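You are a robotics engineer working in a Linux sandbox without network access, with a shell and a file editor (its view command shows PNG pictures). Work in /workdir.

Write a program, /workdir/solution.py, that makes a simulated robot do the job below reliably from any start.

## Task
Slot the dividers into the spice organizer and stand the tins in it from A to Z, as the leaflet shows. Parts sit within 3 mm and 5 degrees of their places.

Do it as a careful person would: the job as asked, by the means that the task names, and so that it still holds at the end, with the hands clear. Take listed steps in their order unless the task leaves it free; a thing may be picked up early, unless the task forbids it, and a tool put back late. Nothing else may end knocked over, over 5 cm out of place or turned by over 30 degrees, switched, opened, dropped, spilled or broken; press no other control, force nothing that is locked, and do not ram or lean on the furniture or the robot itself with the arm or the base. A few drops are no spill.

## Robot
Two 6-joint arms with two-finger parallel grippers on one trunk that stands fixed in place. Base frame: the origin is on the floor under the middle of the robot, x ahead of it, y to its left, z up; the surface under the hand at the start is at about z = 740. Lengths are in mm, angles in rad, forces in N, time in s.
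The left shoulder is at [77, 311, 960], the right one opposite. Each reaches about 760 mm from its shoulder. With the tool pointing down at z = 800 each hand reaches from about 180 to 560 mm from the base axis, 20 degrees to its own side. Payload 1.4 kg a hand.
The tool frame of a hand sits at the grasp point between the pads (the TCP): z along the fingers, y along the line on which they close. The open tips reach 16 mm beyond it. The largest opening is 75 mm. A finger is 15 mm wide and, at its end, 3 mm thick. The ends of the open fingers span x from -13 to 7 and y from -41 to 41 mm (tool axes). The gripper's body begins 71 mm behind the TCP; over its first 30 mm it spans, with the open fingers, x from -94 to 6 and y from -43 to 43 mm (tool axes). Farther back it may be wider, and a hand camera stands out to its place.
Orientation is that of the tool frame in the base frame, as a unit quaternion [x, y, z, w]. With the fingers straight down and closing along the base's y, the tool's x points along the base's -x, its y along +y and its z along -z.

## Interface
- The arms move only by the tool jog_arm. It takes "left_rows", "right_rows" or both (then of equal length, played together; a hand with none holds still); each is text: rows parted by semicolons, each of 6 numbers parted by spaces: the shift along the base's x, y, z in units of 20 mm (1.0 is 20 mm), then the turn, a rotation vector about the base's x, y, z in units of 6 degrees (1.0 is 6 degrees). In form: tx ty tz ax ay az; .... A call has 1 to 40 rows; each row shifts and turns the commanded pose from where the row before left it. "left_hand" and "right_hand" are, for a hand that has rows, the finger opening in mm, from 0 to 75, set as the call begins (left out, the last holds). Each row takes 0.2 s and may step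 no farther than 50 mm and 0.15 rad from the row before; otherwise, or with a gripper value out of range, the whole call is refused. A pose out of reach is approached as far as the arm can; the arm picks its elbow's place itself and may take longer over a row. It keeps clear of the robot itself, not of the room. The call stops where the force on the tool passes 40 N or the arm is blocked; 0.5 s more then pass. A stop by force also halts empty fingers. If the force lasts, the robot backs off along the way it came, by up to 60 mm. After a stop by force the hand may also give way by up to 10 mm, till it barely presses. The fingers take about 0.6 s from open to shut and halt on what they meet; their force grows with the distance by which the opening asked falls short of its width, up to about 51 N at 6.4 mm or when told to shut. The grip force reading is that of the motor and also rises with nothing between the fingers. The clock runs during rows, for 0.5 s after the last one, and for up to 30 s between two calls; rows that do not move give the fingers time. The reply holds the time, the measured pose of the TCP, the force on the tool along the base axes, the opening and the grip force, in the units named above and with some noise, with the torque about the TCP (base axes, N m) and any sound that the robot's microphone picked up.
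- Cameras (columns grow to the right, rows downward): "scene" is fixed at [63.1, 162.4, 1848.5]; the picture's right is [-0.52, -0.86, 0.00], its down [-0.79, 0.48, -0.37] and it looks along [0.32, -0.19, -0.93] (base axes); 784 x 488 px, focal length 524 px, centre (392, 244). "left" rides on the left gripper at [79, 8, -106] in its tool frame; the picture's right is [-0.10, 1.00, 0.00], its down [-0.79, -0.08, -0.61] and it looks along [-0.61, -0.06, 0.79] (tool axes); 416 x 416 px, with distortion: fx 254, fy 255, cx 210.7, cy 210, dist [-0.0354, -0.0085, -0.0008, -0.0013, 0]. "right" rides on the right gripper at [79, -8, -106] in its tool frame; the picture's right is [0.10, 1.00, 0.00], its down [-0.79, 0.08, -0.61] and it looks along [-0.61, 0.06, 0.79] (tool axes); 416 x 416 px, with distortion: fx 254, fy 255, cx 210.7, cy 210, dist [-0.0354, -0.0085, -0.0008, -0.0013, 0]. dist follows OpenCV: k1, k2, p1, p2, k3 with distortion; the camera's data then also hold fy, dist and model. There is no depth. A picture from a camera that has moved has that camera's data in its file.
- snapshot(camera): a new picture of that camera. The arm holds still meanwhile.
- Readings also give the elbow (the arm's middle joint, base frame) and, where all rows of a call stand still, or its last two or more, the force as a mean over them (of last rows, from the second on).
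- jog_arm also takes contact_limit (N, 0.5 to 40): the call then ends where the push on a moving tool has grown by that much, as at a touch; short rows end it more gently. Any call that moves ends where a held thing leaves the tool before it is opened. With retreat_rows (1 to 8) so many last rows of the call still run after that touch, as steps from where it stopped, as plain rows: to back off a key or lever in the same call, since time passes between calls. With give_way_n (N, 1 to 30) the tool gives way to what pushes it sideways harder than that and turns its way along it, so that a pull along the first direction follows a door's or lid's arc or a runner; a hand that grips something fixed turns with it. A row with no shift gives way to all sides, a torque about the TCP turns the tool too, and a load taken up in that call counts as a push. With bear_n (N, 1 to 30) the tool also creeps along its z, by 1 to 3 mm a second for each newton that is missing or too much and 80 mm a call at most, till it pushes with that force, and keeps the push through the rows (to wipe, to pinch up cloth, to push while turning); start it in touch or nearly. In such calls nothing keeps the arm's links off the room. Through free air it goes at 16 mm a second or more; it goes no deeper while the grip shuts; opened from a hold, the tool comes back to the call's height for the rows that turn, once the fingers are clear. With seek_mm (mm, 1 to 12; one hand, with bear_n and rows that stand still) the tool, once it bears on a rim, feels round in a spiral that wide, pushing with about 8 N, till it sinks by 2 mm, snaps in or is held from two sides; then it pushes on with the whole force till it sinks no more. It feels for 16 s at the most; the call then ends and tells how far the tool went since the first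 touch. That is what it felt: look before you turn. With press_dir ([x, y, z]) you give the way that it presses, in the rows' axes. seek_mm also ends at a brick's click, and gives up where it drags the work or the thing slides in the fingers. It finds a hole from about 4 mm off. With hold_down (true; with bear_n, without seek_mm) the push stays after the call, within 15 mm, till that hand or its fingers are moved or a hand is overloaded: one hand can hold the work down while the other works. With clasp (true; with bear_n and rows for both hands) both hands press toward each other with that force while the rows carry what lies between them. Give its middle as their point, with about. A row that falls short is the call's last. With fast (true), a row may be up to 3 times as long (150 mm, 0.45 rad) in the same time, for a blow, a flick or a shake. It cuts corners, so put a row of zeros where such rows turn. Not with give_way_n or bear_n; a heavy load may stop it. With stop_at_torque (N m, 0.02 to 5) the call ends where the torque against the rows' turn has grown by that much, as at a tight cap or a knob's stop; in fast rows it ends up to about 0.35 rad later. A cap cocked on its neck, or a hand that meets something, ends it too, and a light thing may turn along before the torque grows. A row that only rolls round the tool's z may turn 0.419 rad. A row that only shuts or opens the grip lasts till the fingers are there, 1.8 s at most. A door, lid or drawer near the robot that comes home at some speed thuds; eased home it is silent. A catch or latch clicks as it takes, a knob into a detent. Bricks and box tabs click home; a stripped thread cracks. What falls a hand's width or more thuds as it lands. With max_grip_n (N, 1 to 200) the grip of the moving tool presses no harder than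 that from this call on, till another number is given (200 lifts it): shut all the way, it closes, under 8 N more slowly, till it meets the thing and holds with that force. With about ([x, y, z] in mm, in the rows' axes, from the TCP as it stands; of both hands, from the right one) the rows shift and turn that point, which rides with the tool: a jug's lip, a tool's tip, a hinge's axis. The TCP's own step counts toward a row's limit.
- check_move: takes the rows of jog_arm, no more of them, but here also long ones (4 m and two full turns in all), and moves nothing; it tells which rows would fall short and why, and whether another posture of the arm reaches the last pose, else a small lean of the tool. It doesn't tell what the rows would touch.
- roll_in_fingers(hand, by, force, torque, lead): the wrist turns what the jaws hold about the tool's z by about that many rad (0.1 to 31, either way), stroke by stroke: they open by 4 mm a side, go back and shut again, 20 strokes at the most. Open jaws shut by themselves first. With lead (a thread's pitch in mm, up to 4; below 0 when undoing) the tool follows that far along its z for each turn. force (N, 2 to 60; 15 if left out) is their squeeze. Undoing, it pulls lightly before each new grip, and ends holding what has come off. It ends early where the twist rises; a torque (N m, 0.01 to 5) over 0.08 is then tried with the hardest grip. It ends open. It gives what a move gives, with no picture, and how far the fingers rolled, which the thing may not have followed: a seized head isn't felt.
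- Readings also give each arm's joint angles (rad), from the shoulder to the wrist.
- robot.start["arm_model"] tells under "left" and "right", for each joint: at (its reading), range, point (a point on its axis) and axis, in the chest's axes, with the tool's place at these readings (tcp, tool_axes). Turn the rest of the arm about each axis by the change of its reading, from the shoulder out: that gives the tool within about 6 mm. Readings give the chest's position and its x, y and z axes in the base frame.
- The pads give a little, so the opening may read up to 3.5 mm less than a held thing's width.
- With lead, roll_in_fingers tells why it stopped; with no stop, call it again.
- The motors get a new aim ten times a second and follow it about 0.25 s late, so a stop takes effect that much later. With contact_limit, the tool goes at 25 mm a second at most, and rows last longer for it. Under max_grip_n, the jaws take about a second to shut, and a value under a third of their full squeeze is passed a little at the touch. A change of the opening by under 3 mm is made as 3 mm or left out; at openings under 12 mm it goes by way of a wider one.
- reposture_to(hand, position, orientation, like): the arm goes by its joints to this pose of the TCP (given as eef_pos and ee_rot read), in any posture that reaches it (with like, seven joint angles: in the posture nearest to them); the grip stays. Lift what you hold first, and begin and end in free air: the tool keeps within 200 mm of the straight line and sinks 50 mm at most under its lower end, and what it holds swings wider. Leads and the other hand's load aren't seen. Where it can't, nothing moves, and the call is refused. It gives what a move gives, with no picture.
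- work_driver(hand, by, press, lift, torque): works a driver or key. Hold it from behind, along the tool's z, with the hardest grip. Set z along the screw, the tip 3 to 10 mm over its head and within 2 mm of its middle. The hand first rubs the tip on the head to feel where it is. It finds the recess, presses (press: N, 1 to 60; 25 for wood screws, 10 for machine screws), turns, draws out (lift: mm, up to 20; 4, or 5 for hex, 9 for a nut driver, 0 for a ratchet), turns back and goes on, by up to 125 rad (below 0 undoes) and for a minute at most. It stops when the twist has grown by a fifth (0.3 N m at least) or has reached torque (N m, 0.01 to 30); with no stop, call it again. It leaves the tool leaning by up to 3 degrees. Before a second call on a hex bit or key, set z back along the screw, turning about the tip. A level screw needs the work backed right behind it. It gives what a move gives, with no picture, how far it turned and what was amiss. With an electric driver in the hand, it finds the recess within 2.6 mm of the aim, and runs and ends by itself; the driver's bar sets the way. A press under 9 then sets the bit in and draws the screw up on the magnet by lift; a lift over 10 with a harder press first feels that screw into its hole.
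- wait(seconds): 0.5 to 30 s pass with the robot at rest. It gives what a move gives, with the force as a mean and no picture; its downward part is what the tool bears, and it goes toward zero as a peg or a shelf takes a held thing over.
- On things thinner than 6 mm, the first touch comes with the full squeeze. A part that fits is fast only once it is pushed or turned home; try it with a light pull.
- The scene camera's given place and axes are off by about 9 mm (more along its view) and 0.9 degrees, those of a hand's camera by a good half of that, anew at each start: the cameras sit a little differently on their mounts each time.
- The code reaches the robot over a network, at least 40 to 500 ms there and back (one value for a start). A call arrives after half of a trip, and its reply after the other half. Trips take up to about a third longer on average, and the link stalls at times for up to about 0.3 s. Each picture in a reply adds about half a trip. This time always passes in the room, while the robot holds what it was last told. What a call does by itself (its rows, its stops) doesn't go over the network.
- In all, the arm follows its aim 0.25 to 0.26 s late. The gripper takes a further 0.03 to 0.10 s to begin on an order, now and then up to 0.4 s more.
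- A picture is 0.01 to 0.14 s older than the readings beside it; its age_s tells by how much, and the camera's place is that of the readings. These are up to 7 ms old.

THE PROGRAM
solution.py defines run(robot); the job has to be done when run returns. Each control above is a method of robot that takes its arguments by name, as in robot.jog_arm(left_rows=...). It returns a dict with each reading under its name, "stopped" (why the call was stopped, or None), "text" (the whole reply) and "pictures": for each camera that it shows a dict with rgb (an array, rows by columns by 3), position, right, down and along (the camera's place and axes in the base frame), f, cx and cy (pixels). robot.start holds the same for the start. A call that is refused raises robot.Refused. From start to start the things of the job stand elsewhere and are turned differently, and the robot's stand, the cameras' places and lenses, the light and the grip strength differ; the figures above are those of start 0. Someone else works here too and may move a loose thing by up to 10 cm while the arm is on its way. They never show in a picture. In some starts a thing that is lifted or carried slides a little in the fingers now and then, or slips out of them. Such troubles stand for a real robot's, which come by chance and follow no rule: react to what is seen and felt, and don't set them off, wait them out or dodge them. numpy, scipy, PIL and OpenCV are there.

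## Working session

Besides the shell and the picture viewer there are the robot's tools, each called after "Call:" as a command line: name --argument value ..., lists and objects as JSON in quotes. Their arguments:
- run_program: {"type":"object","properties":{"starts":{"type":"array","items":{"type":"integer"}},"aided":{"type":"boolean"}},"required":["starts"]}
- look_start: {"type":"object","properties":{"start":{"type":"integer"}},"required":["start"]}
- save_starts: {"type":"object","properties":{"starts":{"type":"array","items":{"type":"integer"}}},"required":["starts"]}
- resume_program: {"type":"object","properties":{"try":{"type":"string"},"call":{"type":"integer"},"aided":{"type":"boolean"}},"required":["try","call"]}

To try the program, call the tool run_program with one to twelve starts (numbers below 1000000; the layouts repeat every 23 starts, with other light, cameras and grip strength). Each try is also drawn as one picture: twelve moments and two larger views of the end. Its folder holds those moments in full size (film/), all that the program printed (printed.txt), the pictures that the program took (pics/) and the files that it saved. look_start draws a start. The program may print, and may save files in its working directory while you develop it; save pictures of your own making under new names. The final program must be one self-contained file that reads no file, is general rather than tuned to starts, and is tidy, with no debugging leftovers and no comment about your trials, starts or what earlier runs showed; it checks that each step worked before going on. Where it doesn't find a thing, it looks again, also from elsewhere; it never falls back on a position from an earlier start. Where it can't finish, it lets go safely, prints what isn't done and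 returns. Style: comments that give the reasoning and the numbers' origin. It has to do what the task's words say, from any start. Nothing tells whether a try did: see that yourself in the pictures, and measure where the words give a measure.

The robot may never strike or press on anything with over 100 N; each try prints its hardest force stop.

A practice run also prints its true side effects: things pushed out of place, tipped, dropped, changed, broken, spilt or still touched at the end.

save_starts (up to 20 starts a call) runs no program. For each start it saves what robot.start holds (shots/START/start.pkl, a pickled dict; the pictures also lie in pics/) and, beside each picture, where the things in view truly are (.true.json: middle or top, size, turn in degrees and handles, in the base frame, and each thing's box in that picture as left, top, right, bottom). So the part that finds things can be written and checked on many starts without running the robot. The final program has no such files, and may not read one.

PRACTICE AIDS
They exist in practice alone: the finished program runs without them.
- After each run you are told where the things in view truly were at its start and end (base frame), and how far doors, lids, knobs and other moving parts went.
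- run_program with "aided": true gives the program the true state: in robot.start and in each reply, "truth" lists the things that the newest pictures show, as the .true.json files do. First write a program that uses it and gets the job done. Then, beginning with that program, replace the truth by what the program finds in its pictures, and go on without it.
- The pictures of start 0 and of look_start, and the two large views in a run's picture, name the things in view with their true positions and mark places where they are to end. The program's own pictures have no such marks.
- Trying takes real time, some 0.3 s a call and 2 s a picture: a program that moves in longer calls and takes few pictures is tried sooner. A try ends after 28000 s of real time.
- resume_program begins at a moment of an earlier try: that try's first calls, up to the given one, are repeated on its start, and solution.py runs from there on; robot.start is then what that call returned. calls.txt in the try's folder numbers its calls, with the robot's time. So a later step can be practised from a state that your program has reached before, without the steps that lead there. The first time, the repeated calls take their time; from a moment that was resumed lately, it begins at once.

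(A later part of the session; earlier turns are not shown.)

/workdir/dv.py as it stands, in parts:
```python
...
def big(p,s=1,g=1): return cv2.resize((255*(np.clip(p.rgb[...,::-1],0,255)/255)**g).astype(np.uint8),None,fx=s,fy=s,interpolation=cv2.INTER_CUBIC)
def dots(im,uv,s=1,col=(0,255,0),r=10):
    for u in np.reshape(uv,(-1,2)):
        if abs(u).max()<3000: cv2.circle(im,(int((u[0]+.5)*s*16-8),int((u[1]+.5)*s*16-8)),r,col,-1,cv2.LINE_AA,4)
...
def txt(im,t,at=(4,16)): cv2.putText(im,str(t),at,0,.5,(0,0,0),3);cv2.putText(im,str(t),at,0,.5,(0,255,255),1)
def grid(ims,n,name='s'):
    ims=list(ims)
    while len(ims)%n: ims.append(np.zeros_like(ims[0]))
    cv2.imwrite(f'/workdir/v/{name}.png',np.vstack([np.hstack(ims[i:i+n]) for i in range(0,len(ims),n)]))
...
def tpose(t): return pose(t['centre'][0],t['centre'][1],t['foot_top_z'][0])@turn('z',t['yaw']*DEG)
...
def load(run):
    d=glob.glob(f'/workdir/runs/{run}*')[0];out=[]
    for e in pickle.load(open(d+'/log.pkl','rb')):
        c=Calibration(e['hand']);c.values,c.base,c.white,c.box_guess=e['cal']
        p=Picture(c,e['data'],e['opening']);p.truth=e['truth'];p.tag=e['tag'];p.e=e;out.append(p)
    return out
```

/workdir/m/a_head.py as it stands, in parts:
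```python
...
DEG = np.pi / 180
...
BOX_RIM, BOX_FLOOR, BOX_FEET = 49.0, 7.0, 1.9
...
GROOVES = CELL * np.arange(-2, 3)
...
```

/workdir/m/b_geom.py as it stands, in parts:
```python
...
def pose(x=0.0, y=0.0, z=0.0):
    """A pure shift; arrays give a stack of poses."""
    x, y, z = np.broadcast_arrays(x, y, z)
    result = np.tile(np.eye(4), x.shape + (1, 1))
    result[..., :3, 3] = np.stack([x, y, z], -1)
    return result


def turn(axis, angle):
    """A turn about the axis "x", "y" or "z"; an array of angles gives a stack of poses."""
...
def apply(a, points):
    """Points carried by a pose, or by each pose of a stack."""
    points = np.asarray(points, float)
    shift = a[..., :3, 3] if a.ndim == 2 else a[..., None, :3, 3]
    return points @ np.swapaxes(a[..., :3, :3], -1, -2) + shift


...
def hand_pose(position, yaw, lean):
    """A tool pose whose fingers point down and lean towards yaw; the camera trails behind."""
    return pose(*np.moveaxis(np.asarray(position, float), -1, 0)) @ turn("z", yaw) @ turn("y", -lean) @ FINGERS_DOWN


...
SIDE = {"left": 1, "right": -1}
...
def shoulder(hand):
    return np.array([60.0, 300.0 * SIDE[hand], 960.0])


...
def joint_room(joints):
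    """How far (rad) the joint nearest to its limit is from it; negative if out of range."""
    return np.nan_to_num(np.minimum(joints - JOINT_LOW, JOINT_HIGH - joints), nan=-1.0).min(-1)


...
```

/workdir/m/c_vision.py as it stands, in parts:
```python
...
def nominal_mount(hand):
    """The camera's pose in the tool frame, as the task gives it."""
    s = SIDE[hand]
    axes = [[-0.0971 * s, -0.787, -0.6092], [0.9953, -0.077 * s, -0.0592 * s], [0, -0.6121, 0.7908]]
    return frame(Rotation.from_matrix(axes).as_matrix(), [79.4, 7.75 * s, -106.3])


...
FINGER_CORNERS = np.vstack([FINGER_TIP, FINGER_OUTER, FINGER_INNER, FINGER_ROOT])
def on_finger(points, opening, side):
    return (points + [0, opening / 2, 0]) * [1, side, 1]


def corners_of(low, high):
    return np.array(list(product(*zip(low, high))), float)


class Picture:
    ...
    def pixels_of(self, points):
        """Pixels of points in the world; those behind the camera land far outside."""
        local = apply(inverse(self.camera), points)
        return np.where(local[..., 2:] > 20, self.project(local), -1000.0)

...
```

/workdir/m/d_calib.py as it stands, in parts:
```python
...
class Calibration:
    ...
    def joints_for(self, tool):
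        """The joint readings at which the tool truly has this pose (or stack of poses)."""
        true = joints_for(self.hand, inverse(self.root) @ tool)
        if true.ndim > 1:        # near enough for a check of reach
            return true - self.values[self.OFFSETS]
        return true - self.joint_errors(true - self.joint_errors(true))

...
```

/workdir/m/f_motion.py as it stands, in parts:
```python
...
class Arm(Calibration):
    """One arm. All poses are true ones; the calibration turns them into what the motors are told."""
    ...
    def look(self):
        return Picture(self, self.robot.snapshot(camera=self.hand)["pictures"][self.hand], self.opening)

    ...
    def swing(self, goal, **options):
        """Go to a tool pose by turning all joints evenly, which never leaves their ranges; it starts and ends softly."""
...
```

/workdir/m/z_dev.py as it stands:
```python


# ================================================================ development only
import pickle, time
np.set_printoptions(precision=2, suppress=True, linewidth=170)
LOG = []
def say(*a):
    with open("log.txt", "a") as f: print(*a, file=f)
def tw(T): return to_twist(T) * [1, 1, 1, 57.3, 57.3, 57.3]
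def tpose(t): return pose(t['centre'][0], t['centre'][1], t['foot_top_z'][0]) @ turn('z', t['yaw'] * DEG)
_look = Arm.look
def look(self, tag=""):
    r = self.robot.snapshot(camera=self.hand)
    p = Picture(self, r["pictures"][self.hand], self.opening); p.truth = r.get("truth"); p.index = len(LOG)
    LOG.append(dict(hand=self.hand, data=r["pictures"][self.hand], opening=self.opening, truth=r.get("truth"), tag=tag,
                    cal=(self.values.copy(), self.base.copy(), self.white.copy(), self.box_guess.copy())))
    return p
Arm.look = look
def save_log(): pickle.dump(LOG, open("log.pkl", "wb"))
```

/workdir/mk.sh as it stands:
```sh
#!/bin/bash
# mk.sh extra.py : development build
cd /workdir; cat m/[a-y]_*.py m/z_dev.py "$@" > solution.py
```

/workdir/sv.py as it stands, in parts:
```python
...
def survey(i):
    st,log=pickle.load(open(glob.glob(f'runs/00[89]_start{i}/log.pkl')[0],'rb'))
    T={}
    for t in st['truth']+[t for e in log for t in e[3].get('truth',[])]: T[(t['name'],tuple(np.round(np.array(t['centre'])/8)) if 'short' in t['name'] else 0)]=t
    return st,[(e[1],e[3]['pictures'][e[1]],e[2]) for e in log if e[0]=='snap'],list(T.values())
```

```bash
cd /workdir && cat dv.py x1.py hd.py x2.py pv.py t17.py
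```

```text
import os;os.environ['OPENBLAS_NUM_THREADS']='1'
import glob,pickle,sys,time
for f in sorted(glob.glob('/workdir/m/[a-y]_*.py')): exec(compile(open(f).read(),f,'exec'))
np.set_printoptions(precision=2,suppress=True,linewidth=190)
cv2.setNumThreads(1)
from sv import survey
def big(p,s=1,g=1): return cv2.resize((255*(np.clip(p.rgb[...,::-1],0,255)/255)**g).astype(np.uint8),None,fx=s,fy=s,interpolation=cv2.INTER_CUBIC)
def dots(im,uv,s=1,col=(0,255,0),r=10):
    for u in np.reshape(uv,(-1,2)):
        if abs(u).max()<3000: cv2.circle(im,(int((u[0]+.5)*s*16-8),int((u[1]+.5)*s*16-8)),r,col,-1,cv2.LINE_AA,4)
def show(im,p,T,shape,s=1,col=(0,255,0),r=10): dots(im,p.project(apply(T,shape.edges(inverse(T)[:3,3])[:,0])),s,col,r)
def txt(im,t,at=(4,16)): cv2.putText(im,str(t),at,0,.5,(0,0,0),3);cv2.putText(im,str(t),at,0,.5,(0,255,255),1)
def grid(ims,n,name='s'):
    ims=list(ims)
    while len(ims)%n: ims.append(np.zeros_like(ims[0]))
    cv2.imwrite(f'/workdir/v/{name}.png',np.vstack([np.hstack(ims[i:i+n]) for i in range(0,len(ims),n)]))
def tw(T): return to_twist(T)*[1,1,1,57.3,57.3,57.3]
def tpose(t): return pose(t['centre'][0],t['centre'][1],t['foot_top_z'][0])@turn('z',t['yaw']*DEG)
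def calibrated(i):
    st,V,T=survey(i);C=pickle.load(open('/workdir/cal.pkl','rb'))[i];A={};P={}
    for h in C:
        c=A[h]=Calibration(h);c.values,c.base,c.white,c.box_guess=C[h]
        P[h]=[Picture(c,p,r[h+'_gripper_width']) for cam,p,r in V if cam==h]
    return A,P,T
def load(run):
    d=glob.glob(f'/workdir/runs/{run}*')[0];out=[]
    for e in pickle.load(open(d+'/log.pkl','rb')):
        c=Calibration(e['hand']);c.values,c.base,c.white,c.box_guess=e['cal']
        p=Picture(c,e['data'],e['opening']);p.truth=e['truth'];p.tag=e['tag'];p.e=e;out.append(p)
    return out
def setup(robot):
    arms={h:Arm(robot,h) for h in SIDE}
    for a in arms.values(): a.swing(a.polar(250,-45,970,0))
    a=arms['right'];P=[]
    for v in ((190,-30,1000,0),(190,30,1000,0),(330,28,1020,10),(430,22,1020,25),(430,-2,1020,25),(330,-22,1020,10)):
        a.swing(a.polar(*v),rest=3);P.append(a.look('survey'))
    a.learn_white(P);[p.develop() for p in P];a.learn_fingers(P);[p.develop() for p in P]
    G=[guess_box(p) for p in P];order=np.argsort([-g[0] for g in G]);a.box_guess=G[order[0]][1]
    for k in order:
        if G[k][0]>130: a.learn_box(P[k])
    c=a.box[:3,3];rad=np.arctan2(*(c-shoulder('right'))[1::-1])
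    for dy,lean,z in ((-50,0,900),(50,0,920),(0,30,900),(70,25,890),(-60,20,900)):
        for extra in range(0,40,5):
            yaw=rad+dy*DEG;l=(lean+extra)*DEG
            back=(z-780+106*np.cos(l)-79*np.sin(l))*np.tan(l+17*DEG)-106*np.sin(l)-79*np.cos(l)
            T=hand_pose([c[0]-back*np.cos(yaw),c[1]-back*np.sin(yaw),z],yaw,l)
            if joint_room(a.joints_for(T))>0.08:
                a.swing(T,rest=3);say('cal',dy,lean+extra,a.learn_box(a.look('cal')),a.box_fits[-1][1].share);break
    say(a.values[:10]/DEG,a.values[10:])
    return a
def run(robot):
    try: main(robot)
    finally: save_log()
def main(robot):
    a=setup(robot)
    T=robot.start['truth'];O=tpose(T[0]);B=a.box
    if abs(wrapped(heading_of(B)-heading_of(O)))>1.5: B=B@turn('z',np.pi)
    a.base=O@inverse(B);say('base',tw(a.base))
    D=[tpose(t) for t in T if 'short' in t['name']]
    mid=D[2]
    if mid[1,0]<0: mid=mid@turn('z',np.pi)
    for k in (-1,1):
        a.swing(mid@hand_pose([60,25*k,140],0,0),rest=3);a.look('rack')
    d=D[2]
    if d[1,0]<0: d=d@turn('z',np.pi)
    lean=10*DEG
    G=hand_pose([0,0,36],0,lean)
    a.swing(d@pose(z=55)@G,rest=3,opening=22)
    p=a.look('pre');f=fit_edges(p,inverse(p.camera)@d,SHORT_SHAPE,spread_of((5,4,2),(.4,.4,2)),search=True)
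    m=p.camera@f.pose;say('div',tw(inverse(d)@m),f.share,f.support);d=levelled(m)
    a.slide(d@pose(z=15)@G,d@G,step=8,rest=3)
    p=a.look('at');f=fit_edges(p,inverse(p.camera)@d,SHORT_SHAPE,spread_of((3,3,2),(.4,.4,2)))
    say('at',tw(inverse(d)@p.camera@f.pose),f.share,'tool',tw(inverse(d@G)@p.tool))
    a.grip(0);say('grip',a.opening,a.reply['right_finger_force'],a.force)
    a.look('gripped')
    a.slide(d@pose(z=10)@G,step=3,rest=0);say('lift',a.opening,a.force,tw(inverse(a.aim)@a.tool))
    a.slide(d@pose(z=80)@G,rest=3)
    p=a.look('held');f=fit_edges(p,inverse(a.mount)@inverse(G),SHORT_SHAPE,spread_of((3,1,2),(.5,2,.7)))
    H=a.mount@f.pose;say('held',tw(G@H),f.share,f.support)
    S=O@pose(0,0,BOX_FLOOR)@turn('z',np.pi/2)
    if S[0,0]<0: S=S@turn('z',np.pi)
    rel=inverse(O)@S
    a.swing(S@pose(z=80)@inverse(H),rest=3)
    for z in (60,46):
        a.slide(S@pose(z=z)@inverse(H),step=8,rest=4)
        p=a.look('over');p.cover(apply(H,corners_of((-57,-3,0),(57,3,40))))
        f=fit_edges(p,inverse(p.camera)@O,EMPTY_BOX,spread_of((4,4,2),(.5,.5,1)),search=z==60)
        O=p.camera@f.pose;S=O@rel;say('box',f.share,f.support,'div in slot',tw(inverse(S)@p.tool@H))
    pickle.dump((a.values,a.base,a.white,a.box_guess,a.command,H,O,rel),open('state.pkl','wb'))
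def held_divider(p,H,shape=None):
    shape=HeldDividerShape(SHORT_SHAPE,0)
    keep=p.covered;p.covered=np.zeros_like(keep);best=None
    for tilt in (0,-8,8,-16,16):
        G=pose(z=10)@turn('y',tilt*DEG)@pose(z=-10)@H
        sp=adjoint(inverse(pose(z=-10)@G))@spread_of((2,.5,3),(.4,4,.4))
        f=fit_edges(p,inverse(p.arm.mount)@G,shape,sp,search=True,reaches=(4,3,2,2))
        if best is None or f.support>best.support+1: best=f
    p.covered=keep
    return p.arm.mount@best.pose,best
def run(robot):
    a=Arm(robot,'right')
    R0=a.reading
    def go(name,x,y,z,**k):
        T=pose(x,y,z)@R0
        st=a.play([joints_for('right',t) for t in between(a.command,T,k.pop('step',10))],**k)
        say(name,(x,y,z),a.reading[:3,3]-a.command[:3,3],tw(a.reading@inverse(a.command))[3:],a.force,st or '')
    for i in range(3): go('still',0,0,0,rest=5)
    say(a.reply['text'][-700:])
    for i in range(2):
        go('up',0,0,10,rest=3);go('down',0,0,3,rest=3)
    for i in range(3):
        go('far',-40,-40,80,rest=3);go('back',0,0,3,rest=3)
    for i in range(3):
        go('press',0,0,-11,rest=3,step=2);go('back',0,0,3,rest=3)
    for i in range(3):
        go('press',0,0,-10,rest=3,step=2);go('side',4,0,-10,rest=3,step=1);go('side',0,0,-10,rest=3,step=1);go('back',0,0,3,rest=3)
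from dv import *
P=load(sys.argv[1]);idx=eval(sys.argv[2]);s=float(sys.argv[3]) if len(sys.argv)>3 else 1
ims=[]
for i in idx:
    im=big(P[i],s)[:int(330*s)];txt(im,f'{i} {P[i].tag}');ims.append(im)
grid(ims,min(len(ims),int(1900/416/s)))
from dv import *
P=load(sys.argv[1]);ims=[]
x0,y0,x1,y1=eval(sys.argv[3]);s=int(sys.argv[4])
for i in eval(sys.argv[2]):
    im=big(P[i],s)[y0*s:y1*s,x0*s:x1*s].copy();txt(im,f'{i} {P[i].tag}');ims.append(im)
grid(ims,min(len(ims),1900//ims[0].shape[1]))
```

View /workdir/start0/pics/000_scene.png

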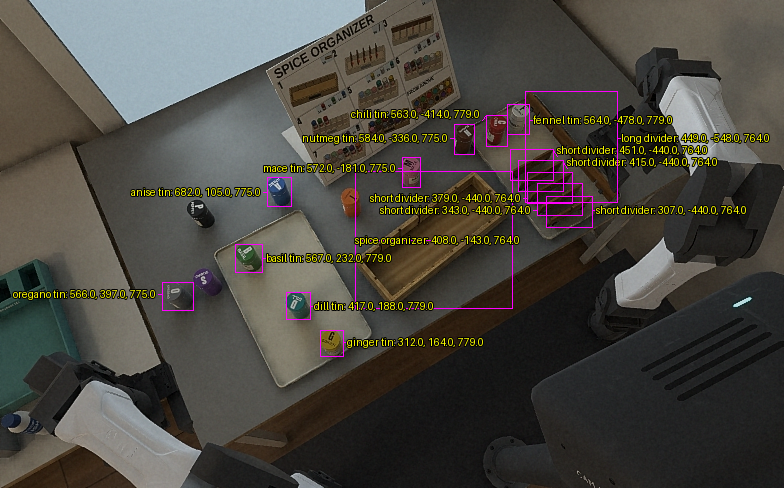

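```bash
cd /workdir && cat sv.py tr.py; ls runs shots src v; ls shots/23 shots/23/pics; python -c "
import pickle
L=pickle.load(open('layouts.pkl','rb'));print(type(L),len(L));print(L[0] if 0 in L or isinstance(L,list) else list(L.items())[0])"
```

```text
import pickle,glob,numpy as np
def survey(i):
    st,log=pickle.load(open(glob.glob(f'runs/00[89]_start{i}/log.pkl')[0],'rb'))
    T={}
    for t in st['truth']+[t for e in log for t in e[3].get('truth',[])]: T[(t['name'],tuple(np.round(np.array(t['centre'])/8)) if 'short' in t['name'] else 0)]=t
    return st,[(e[1],e[3]['pictures'][e[1]],e[2]) for e in log if e[0]=='snap'],list(T.values())
import json,pickle,numpy as np
def truth(i):
    T={}
    for c in ('scene','left','right'):
        for t in json.load(open(f'shots/{i}/pics/000_{c}.true.json'))['things']:
            T[(t['name'],tuple(t['centre']))]=t
    return list(T.values())
def start(i): return pickle.load(open(f'shots/{i}/start.pkl','rb'))
runs:
003_start4
004_start0
005_start0
006_start0
006_start14
006_start21
007_start21
008_start23
008_start24
008_start25
008_start26
008_start27
008_start28
008_start29
008_start30
008_start31
008_start32
008_start33
008_start34
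009_start35
009_start36
009_start37
009_start38
009_start39
009_start40
009_start41
009_start42
009_start43
009_start44
009_start45
010_start0
011_start0
012_start0
013_start0
014_start0
015_start0
016_start0

shots:
0
1
10
11
12
13
14
15
16
17
18
19
2
20
21
22
23
24
25
26
27
28
29
3
30
31
32
33
34
35
36
37
38
39
4
5
6
7
8
9

src:
kin0.py
vis0.py

v:
a.png
b.png
c.png
m0.png
m1.png
m2.png
m3.png
s.png
shots/23:
pics
start.pkl

shots/23/pics:
000_left.json
000_left.png
000_left.true.json
000_right.json
000_right.png
000_right.true.json
000_scene.json
000_scene.png
000_scene.true.json
<class 'dict'> 23
[{'name': 'spice organizer', 'centre': [408.0, -143.0, 764.0], 'size': [344.0, 124.0, 49.0], 'yaw': 99.0, 'tilt': 0, 'foot_top_z': [740.0, 789.0]}, {'name': 'short divider', 'centre': [307.0, -440.0, 764.0], 'size': [113.0, 5.0, 40.0], 'yaw': -90.0, 'tilt': 0, 'foot_top_z': [744.0, 784.0]}, {'name': 'short divider', 'centre': [343.0, -440.0, 764.0], 'size': [113.0, 5.0, 40.0], 'yaw': -90.0, 'tilt': 0, 'foot_top_z': [744.0, 784.0]}, {'name': 'short divider', 'centre': [379.0, -440.0, 764.0], 'size': [113.0, 5.0, 40.0], 'yaw': -90.0, 'tilt': 0, 'foot_top_z': [744.0, 784.0]}, {'name': 'short divider', 'centre': [415.0, -440.0, 764.0], 'size': [113.0, 5.0, 40.0], 'yaw': -90.0, 'tilt': 0, 'foot_top_z': [744.0, 784.0]}, {'name': 'short divider', 'centre': [451.0, -440.0, 764.0], 'size': [113.0, 5.0, 40.0], 'yaw': -90.0, 'tilt': 0, 'foot_top_z': [744.0, 784.0]}, {'name': 'long divider', 'centre': [449.0, -548.0, 764.0], 'size': [333.0, 5.0, 40.0], 'yaw': 0.0, 'tilt': 0, 'foot_top_z': [744.0, 784.0]}, {'name': 'anise tin', 'centre': [682.0, 105.0, 775.0], 'size': [40.0, 40.0, 70.0], 'yaw': 100.0, 'tilt': 0, 'foot_top_z': [740.0, 810.0]}, {'name': 'basil tin', 'centre': [567.0, 232.0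, 779.0], 'size': [40.0, 40.0, 70.0], 'yaw': -173.0, 'tilt': 0, 'foot_top_z': [744.0, 814.0]}, {'name': 'chili tin', 'centre': [563.0, -414.0, 779.0], 'size': [40.0, 40.0, 70.0], 'yaw': 144.0, 'tilt': 0, 'foot_top_z': [744.0, 814.0]}, {'name': 'dill tin', 'centre': [417.0, 188.0, 779.0], 'size': [40.0, 40.0, 70.0], 'yaw': 39.0, 'tilt': 0, 'foot_top_z': [744.0, 814.0]}, {'name': 'fennel tin', 'centre': [564.0, -478.0, 779.0], 'size': [40.0, 40.0, 70.0], 'yaw': -171.0, 'tilt': 0, 'foot_top_z': [744.0, 814.0]}, {'name': 'ginger tin', 'centre': [312.0, 164.0, 779.0], 'size': [40.0, 40.0, 70.0], 'yaw': -142.0, 'tilt': 0, 'foot_top_z': [744.0, 814.0]}, {'name': 'mace tin', 'centre': [572.0, -181.0, 775.0], 'size': [40.0, 40.0, 70.0], 'yaw': -56.0, 'tilt': 0, 'foot_top_z': [740.0, 810.0]}, {'name': 'nutmeg tin', 'centre': [584.0, -336.0, 775.0], 'size': [40.0, 40.0, 70.0], 'yaw': 97.0, 'tilt': 0, 'foot_top_z': [740.0, 810.0]}, {'name': 'oregano tin', 'centre': [566.0, 397.0, 775.0], 'size': [40.0, 40.0, 70.0], 'yaw': 159.0, 'tilt': 0, 'foot_top_z': [740.0, 810.0]}, {'name': 'pepper tin', 'centre': [721.0, 281.0, 775.0], 'size': [40.0, 40.0, 70.0], 'yaw': 160.0, 'tilt': 0, 'foot_top_z': [740.0, 810.0]}]
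```

```bash
cd /workdir && cat > lay.py <<'E'
from dv import *
L=pickle.load(open('layouts.pkl','rb'));ims=[]
s=0.26
for i in range(23):
    st,V,T=survey(23+i)
    names={(t['name'],tuple(t['centre'])):t for t in T+L[i] if 'short' in t['name']}
    TT={t['name']:t for t in L[i]+T if 'short' not in t['name']}
    im=np.full((int(900*s),int(1400*s),3),255,np.uint8)
    P=lambda p:(int((560-p[1])*s),int((880-p[0])*s))
    for t in list(TT.values())+list(names.values()):
        if 'tin' in t['name']:
            cv2.circle(im,P(t['centre']),int(20*s),(0,0,200),-1);cv2.putText(im,t['name'][0].upper(),tuple(np.add(P(t['centre']),(5,4))),0,.35,(0,0,0))
        elif 'divider' in t['name'] or 'organ' in t['name']:
            c=apply(tpose(t),np.array([[-1,-1,0],[1,-1,0],[1,1,0],[-1,1,0]])*np.array(t['size'])/2)
            cv2.polylines(im,[np.array([P(p) for p in c])],True,(0,100,150),1)
        else: print(i,t['name'])
    for h in SIDE:
        cv2.circle(im,P(shoulder(h)),3,(200,0,0),-1);cv2.circle(im,P(shoulder(h)),int(480*s),(255,200,200),1);cv2.circle(im,P(shoulder(h)),int(650*s),(255,200,200),1)
    cv2.putText(im,f"{i} n={sum('tin' in n for n in TT)}",(3,14),0,.45,(0,0,0));cv2.rectangle(im,(0,0),(im.shape[1]-1,im.shape[0]-1),(0,0,0));ims.append(im)
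grid(ims,5)
E
python lay.py
```

```text
(no output)
```

View /workdir/v/s.png

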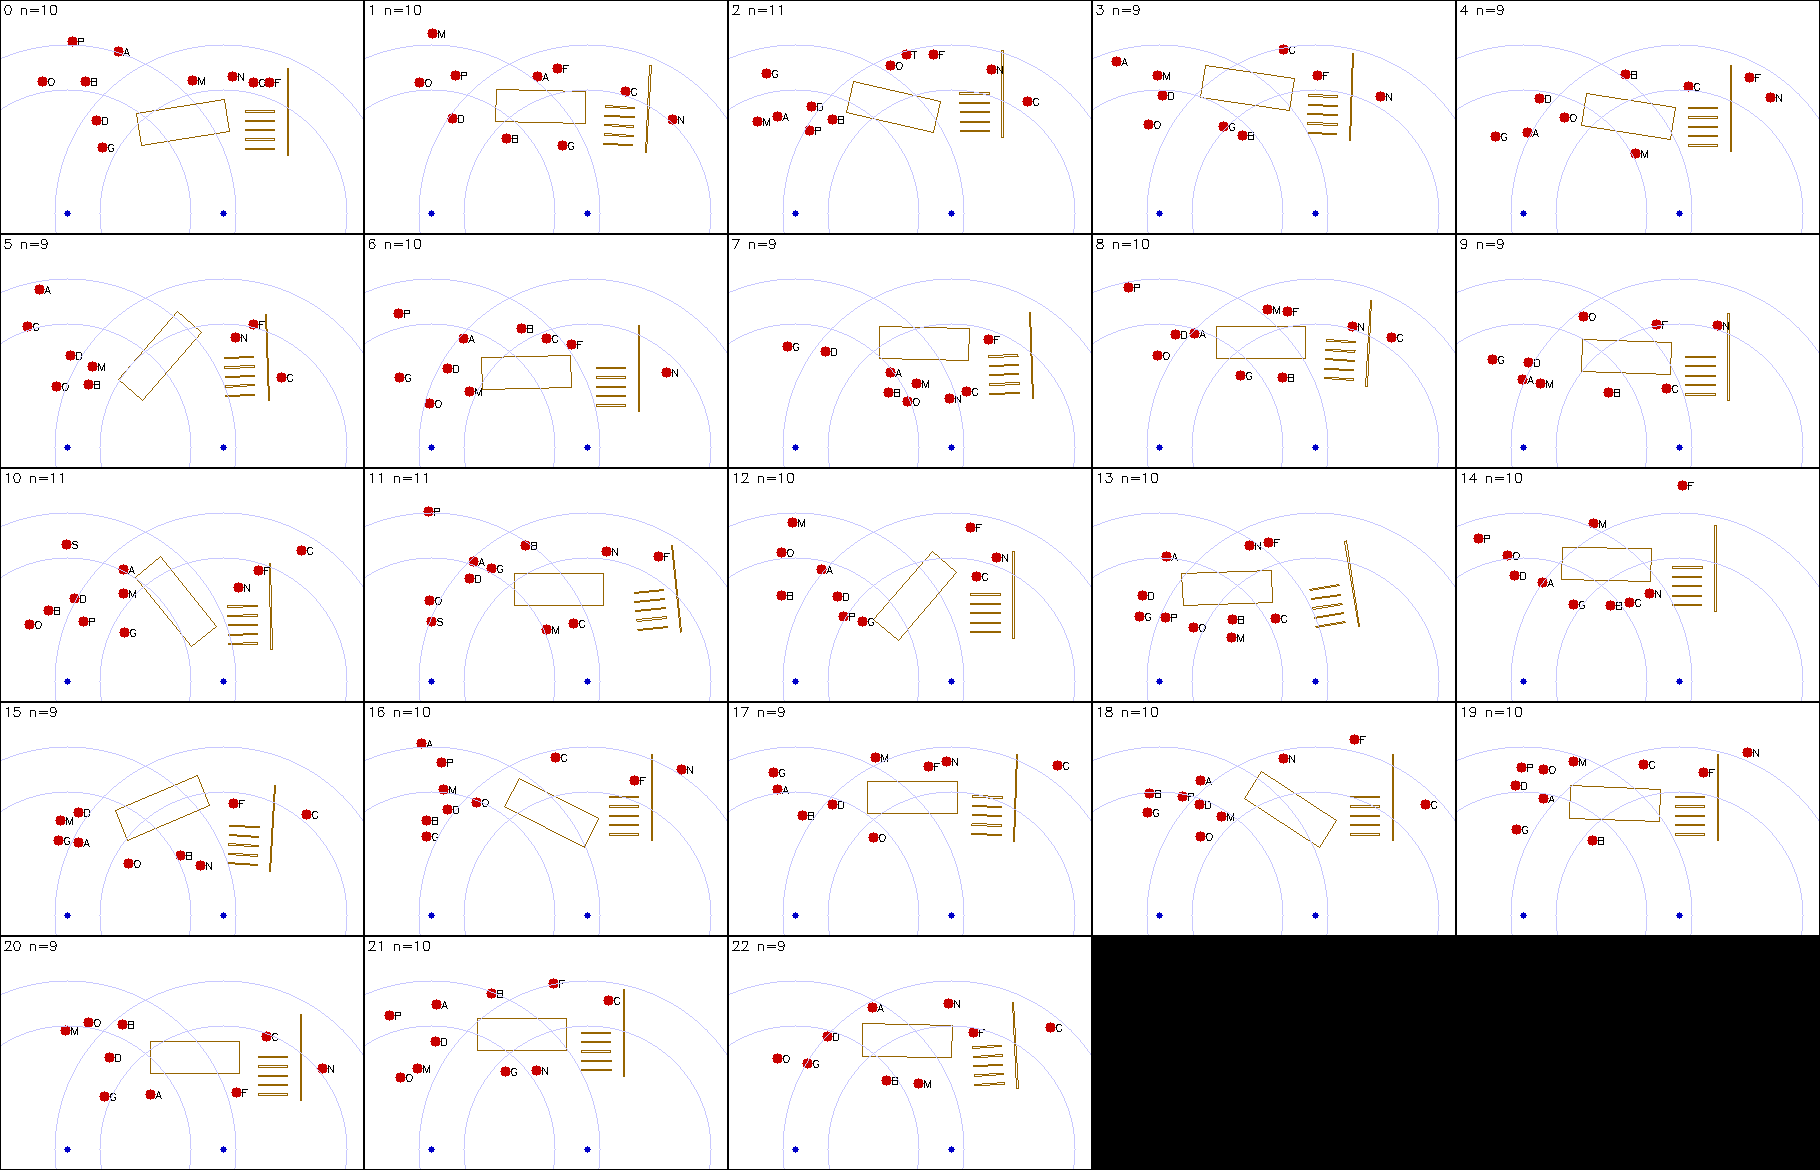

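```bash
cd /workdir && cat > x3.py <<'E'
def run(robot):
    arms={h:Arm(robot,h) for h in SIDE}
    l,r=arms['left'],arms['right']
    out=[]
    for k,(yaw,lean) in enumerate(((0,20),(-90,0),(-120,30),(60,0))):
        l.swing(hand_pose([380,120,900],yaw*DEG,lean*DEG),rest=3)
        for z,ln in ((960,65),(1080,40)):
            r.swing(hand_pose([330,-40,z+20],70*DEG,ln*DEG),rest=3)
            r.look(f'{yaw} {lean}');LOG[-1]['other']=l.reading
    save_log()
E
./mk.sh x3.py
```

```text
(no output)
```

Call:
run_program --starts '[0]' --aided true

```text
start 0: the program ran to its end; ended at 46 s after 21 calls; force stops 0; side effects: none; picture: runs/017_start0/film.png
truly, at the start (base frame, mm): spice organizer middle [408.0, -143.0, 764.0], turned 99.0 degrees; short divider middle [307.0, -440.0, 764.0], turned -90.0 degrees; short divider middle [343.0, -440.0, 764.0], turned -90.0 degrees; short divider middle [379.0, -440.0, 764.0], turned -90.0 degrees; short divider middle [415.0, -440.0, 764.0], turned -90.0 degrees; short divider middle [451.0, -440.0, 764.0], turned -90.0 degrees; long divider middle [449.0, -548.0, 764.0], turned 0.0 degrees; anise tin middle [682.0, 105.0, 775.0], turned 100.0 degrees; basil tin middle [567.0, 232.0, 779.0], turned -173.0 degrees; chili tin middle [563.0, -414.0, 779.0], turned 144.0 degrees; dill tin middle [417.0, 188.0, 779.0], turned 39.0 degrees; fennel tin middle [564.0, -478.0, 779.0], turned -171.0 degrees; ginger tin middle [312.0, 164.0, 779.0], turned -142.0 degrees; mace tin middle [572.0, -181.0, 775.0], turned -56.0 degrees; nutmeg tin middle [584.0, -336.0, 775.0], turned 97.0 degrees; oregano tin middle [566.0, 397.0, 775.0], turned 159.0 degrees
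truly, at the end (base frame, mm): spice organizer middle [408.0, -143.0, 764.0], turned 99.0 degrees; short divider middle [307.0, -440.0, 764.0], turned -90.0 degrees; short divider middle [343.0, -440.0, 764.0], turned -90.0 degrees; short divider middle [379.0, -440.0, 764.0], turned -90.0 degrees; long divider middle [449.0, -548.0, 764.0], turned 0.0 degrees; anise tin middle [682.0, 105.0, 775.0], turned 100.0 degrees; basil tin middle [567.0, 232.0, 779.0], turned -173.0 degrees; chili tin middle [563.0, -414.0, 779.0], turned 144.0 degrees; dill tin middle [417.0, 188.0, 779.0], turned 39.0 degrees; fennel tin middle [564.0, -478.0, 779.0], turned -171.0 degrees; ginger tin middle [312.0, 164.0, 779.0], turned -142.0 degrees; mace tin middle [572.0, -181.0, 775.0], turned -56.0 degrees; oregano tin middle [566.0, 397.0, 775.0], turned 159.0 degrees; pepper tin middle [721.0, 281.0, 775.0], turned 160.0 degrees; sumac tin middle [562.0, 331.0, 775.0], turned 85.0 degrees; turmeric tin middle [572.0, -23.0, 775.0], turned 115.0 degrees
```

```bash
cd /workdir && cat > t18.py <<'E'
from dv import *
P=load('017');ims=[]
def wire(im,p,T,lo,hi,s,col):
    c=corners_of(lo,hi);uv=p.pixels_of(apply(T,c))
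    for i in range(8):
        for j in range(i):
            if (c[i]!=c[j]).sum()==1: cv2.line(im,tuple(((uv[i]+.5)*s).astype(int)),tuple(((uv[j]+.5)*s).astype(int)),col,1,cv2.LINE_AA)
for p in P:
    s=1.15;im=big(p,s,.6);T=p.e['other']
    wire(im,p,T,(-94,-43,-101),(6,43,-71),s,(0,255,0))
    wire(im,p,T@nominal_mount('left'),(-21,-21,-23),(21,21,0),s,(0,255,255))
    dots(im,p.pixels_of(apply(T,np.vstack([on_finger(FINGER_CORNERS,75,k) for k in (1,-1)]))),s,(0,0,255),30)
    txt(im,p.tag);ims.append(im)
grid(ims,4)
E
python t18.py
```

```text
(no output)
```

View /workdir/v/s.png

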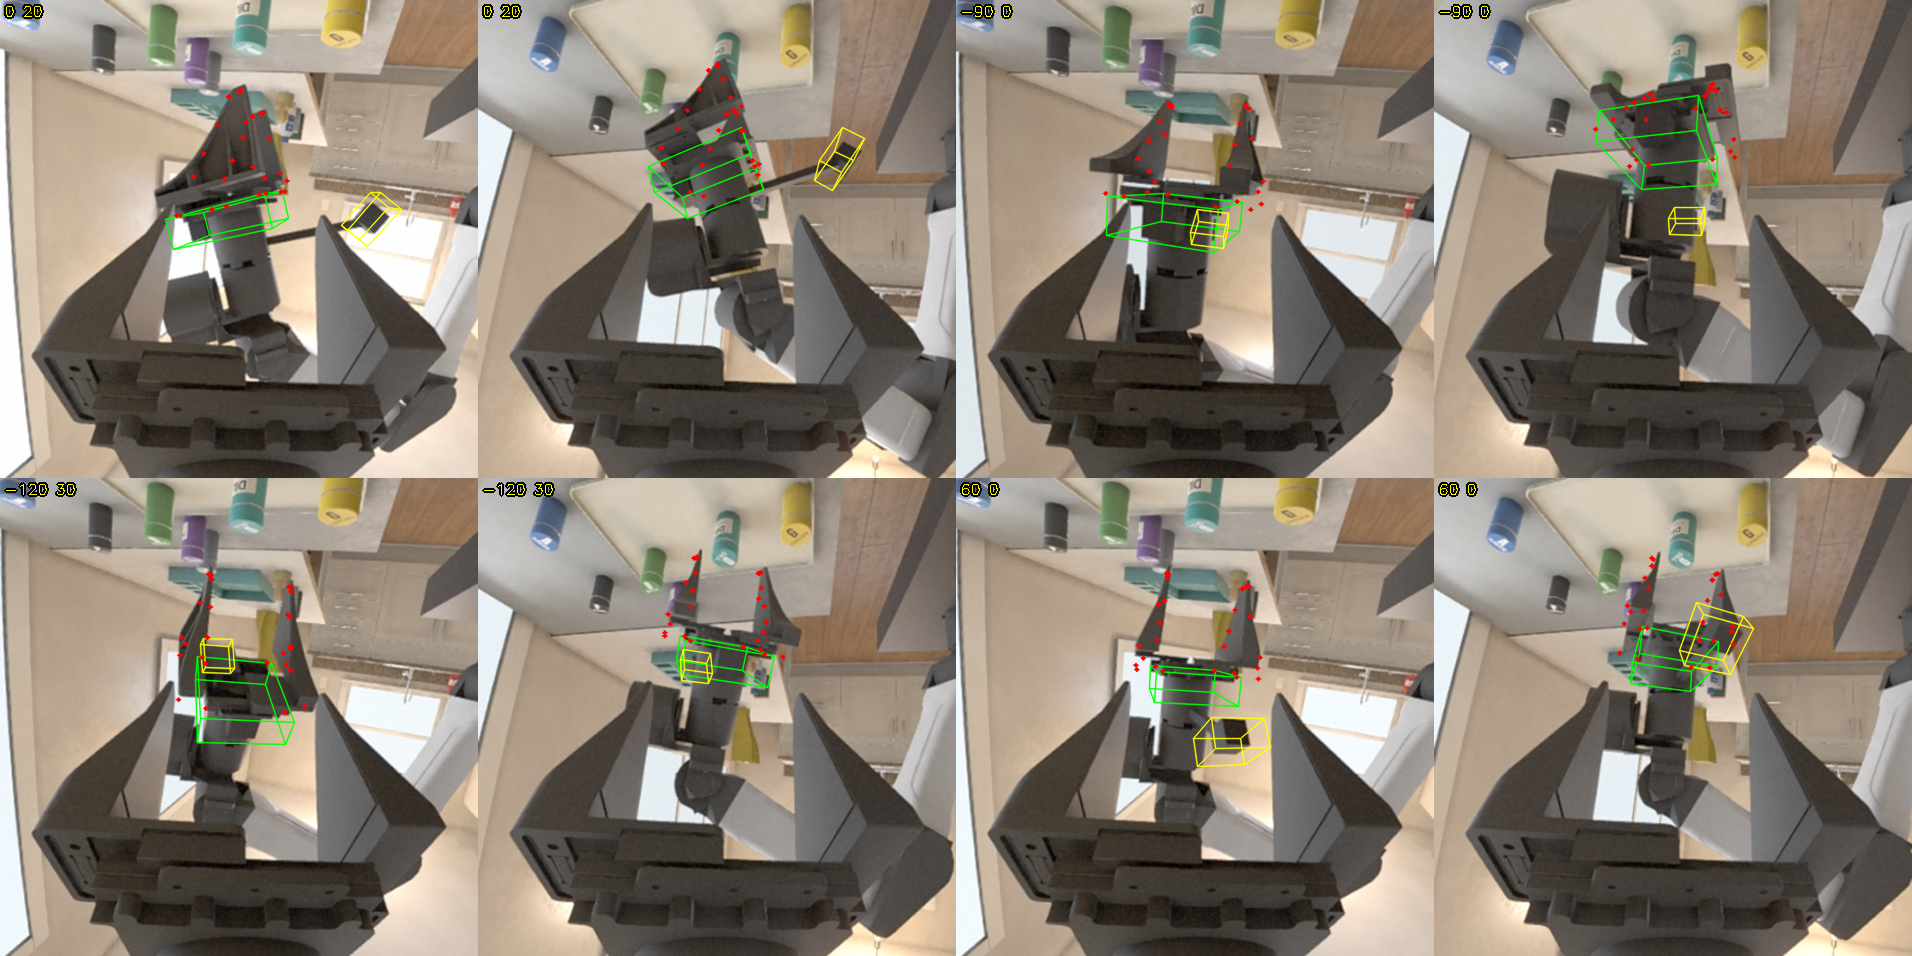

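```bash
cd /workdir && cat > t19.py <<'E'
from dv import *
L=pickle.load(open('layouts.pkl','rb'))
def minlean(hand,D,gx=0,zs=(0,48),room=0.06):
    out=[]
    for flip in (0,1):
        best=None
        for lean in range(0,60,5):
            T=np.array([D@turn('z',np.pi*flip)@hand_pose([gx,0,30+z],0,lean*DEG) for z in zs])
            if joint_room(joints_for(hand,T)).min()>room: best=lean;break
        out.append(best)
    return out
for i in range(23):
    O=tpose(L[i][0]);r=[];l=[]
    S=[O@pose(g,0,BOX_FLOOR)@turn('z',np.pi/2) for g in GROOVES];S.sort(key=lambda s:s[1,3])
    f=lambda x:min([v for v in x if v is not None],default='-')
    LL=O@pose(z=BOX_FLOOR)
    if LL[1,0]<0: LL=LL@turn('z',np.pi)
    sh=[tpose(t) for t in L[i] if 'short' in t['name']];lo=[tpose(t) for t in L[i] if 'long' in t['name']][0]
    print(i,'R',[f(minlean('right',s)) for s in S],'L',[f(minlean('left',s)) for s in S],'long',[minlean('right',LL,g) for g in (-27,27)],'pick',minlean('right',sh[-1]),[minlean('right',lo,g) for g in (-27,27)])
E
python t19.py
```

```text
0 R [0, 0, 0, 0, 0] L ['-', '-', 35, 10, 0] long [[0, 0], [0, 0]] pick [0, 0] [[0, None], [0, None]]
1 R [0, 0, 0, 0, 5] L ['-', 50, 35, 20, 10] long [[0, 0], [0, 0]] pick [0, 0] [[0, None], [5, None]]
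2 R [0, 0, 0, 5, 20] L [40, 30, 20, 15, 10] long [[0, None], [0, None]] pick [0, 0] [[0, None], [15, None]]
3 R [5, 10, 20, 30, 45] L [50, 40, 30, 25, 20] long [[15, None], [30, None]] pick [0, 0] [[0, None], [5, None]]
4 R [0, 0, 0, 0, 5] L [45, 30, 20, 10, 5] long [[0, None], [0, None]] pick [0, 0] [[0, None], [0, None]]
5 R [0, 0, 0, 0, 0] L ['-', '-', 0, 0, 0] long [[0, 0], [0, 0]] pick [0, 0] [[0, None], [0, None]]
6 R [0, 0, 0, 0, 0] L [30, 5, 0, 0, 0] long [[0, None], [0, None]] pick [0, 0] [[0, None], [0, None]]
7 R [0, 0, 0, 0, 0] L ['-', '-', 55, 35, 25] long [[0, 0], [0, 0]] pick [0, None] [[0, None], [0, None]]
8 R [0, 0, 0, 0, 10] L ['-', 40, 25, 15, 5] long [[0, None], [0, 0]] pick [0, 0] [[0, None], [0, None]]
9 R [0, 0, 0, 0, 0] L [50, 30, 15, 0, 0] long [[0, None], [0, 0]] pick [0, 0] [[0, None], [0, None]]
10 R [0, 0, 0, 0, 0] L [15, 15, 10, 10, 15] long [[0, None], [0, None]] pick [0, 0] [[0, None], [0, None]]
11 R [0, 0, 0, 0, 0] L ['-', '-', 45, 25, 10] long [[0, 0], [0, 0]] pick [0, None] [[0, None], [10, None]]
12 R [0, 0, 0, 0, 0] L ['-', '-', '-', 0, 0] long [[0, 0], [0, 0]] pick [0, 0] [[0, None], [0, None]]
13 R [0, 0, 5, 15, 30] L [10, 0, 0, 0, 0] long [[0, None], [10, None]] pick [0, 0] [[0, None], [0, None]]
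14 R [0, 5, 15, 25, 35] L [45, 30, 20, 15, 5] long [[10, None], [20, None]] pick [0, 0] [[0, None], [0, None]]
15 R [0, 0, 0, 5, 5] L ['-', '-', 30, 0, 0] long [[0, 0], [0, 0]] pick [0, 0] [[0, None], [0, None]]
16 R [0, 0, 0, 0, 5] L [50, 40, 35, 30, 25] long [[0, None], [0, None]] pick [0, 0] [[5, None], [15, None]]
17 R [0, 0, 0, 5, 10] L ['-', '-', 50, 35, 25] long [[0, 0], [0, 0]] pick [0, 0] [[5, None], [15, None]]
18 R [0, 0, 0, 0, 5] L ['-', 50, 45, 40, 35] long [[0, None], [0, None]] pick [0, 0] [[10, None], [25, None]]
19 R [0, 0, 5, 15, 25] L [50, 35, 20, 15, 5] long [[0, None], [10, None]] pick [0, 0] [[0, None], [5, None]]
20 R [0, 0, 0, 0, 0] L ['-', '-', 45, 25, 10] long [[0, 0], [0, 0]] pick [0, 0] [[0, None], [0, None]]
21 R [0, 0, 10, 15, 25] L [50, 35, 25, 15, 5] long [[0, None], [10, 0]] pick [0, 0] [[0, None], [5, None]]
22 R [0, 0, 0, 0, 5] L ['-', 55, 40, 25, 15] long [[0, 0], [0, 0]] pick [0, 0] [[0, None], [5, None]]
```

```bash
cd /workdir && python - <<'E'
from dv import *
P=load('010')
print([(i,p.tag) for i,p in enumerate(P)])
ims=[big(P[i],1.5,.8) for i in (5,11,13,14,16,18)]
grid(ims,3)
E
```

```text
[(0, 'survey'), (1, 'survey'), (2, 'survey'), (3, 'survey'), (4, 'survey'), (5, 'survey'), (6, 'cal'), (7, 'cal'), (8, 'cal'), (9, 'cal'), (10, 'cal'), (11, 'rack'), (12, 'rack'), (13, 'pre'), (14, 'at'), (15, 'gripped'), (16, 'held'), (17, 'over'), (18, 'over')]
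```

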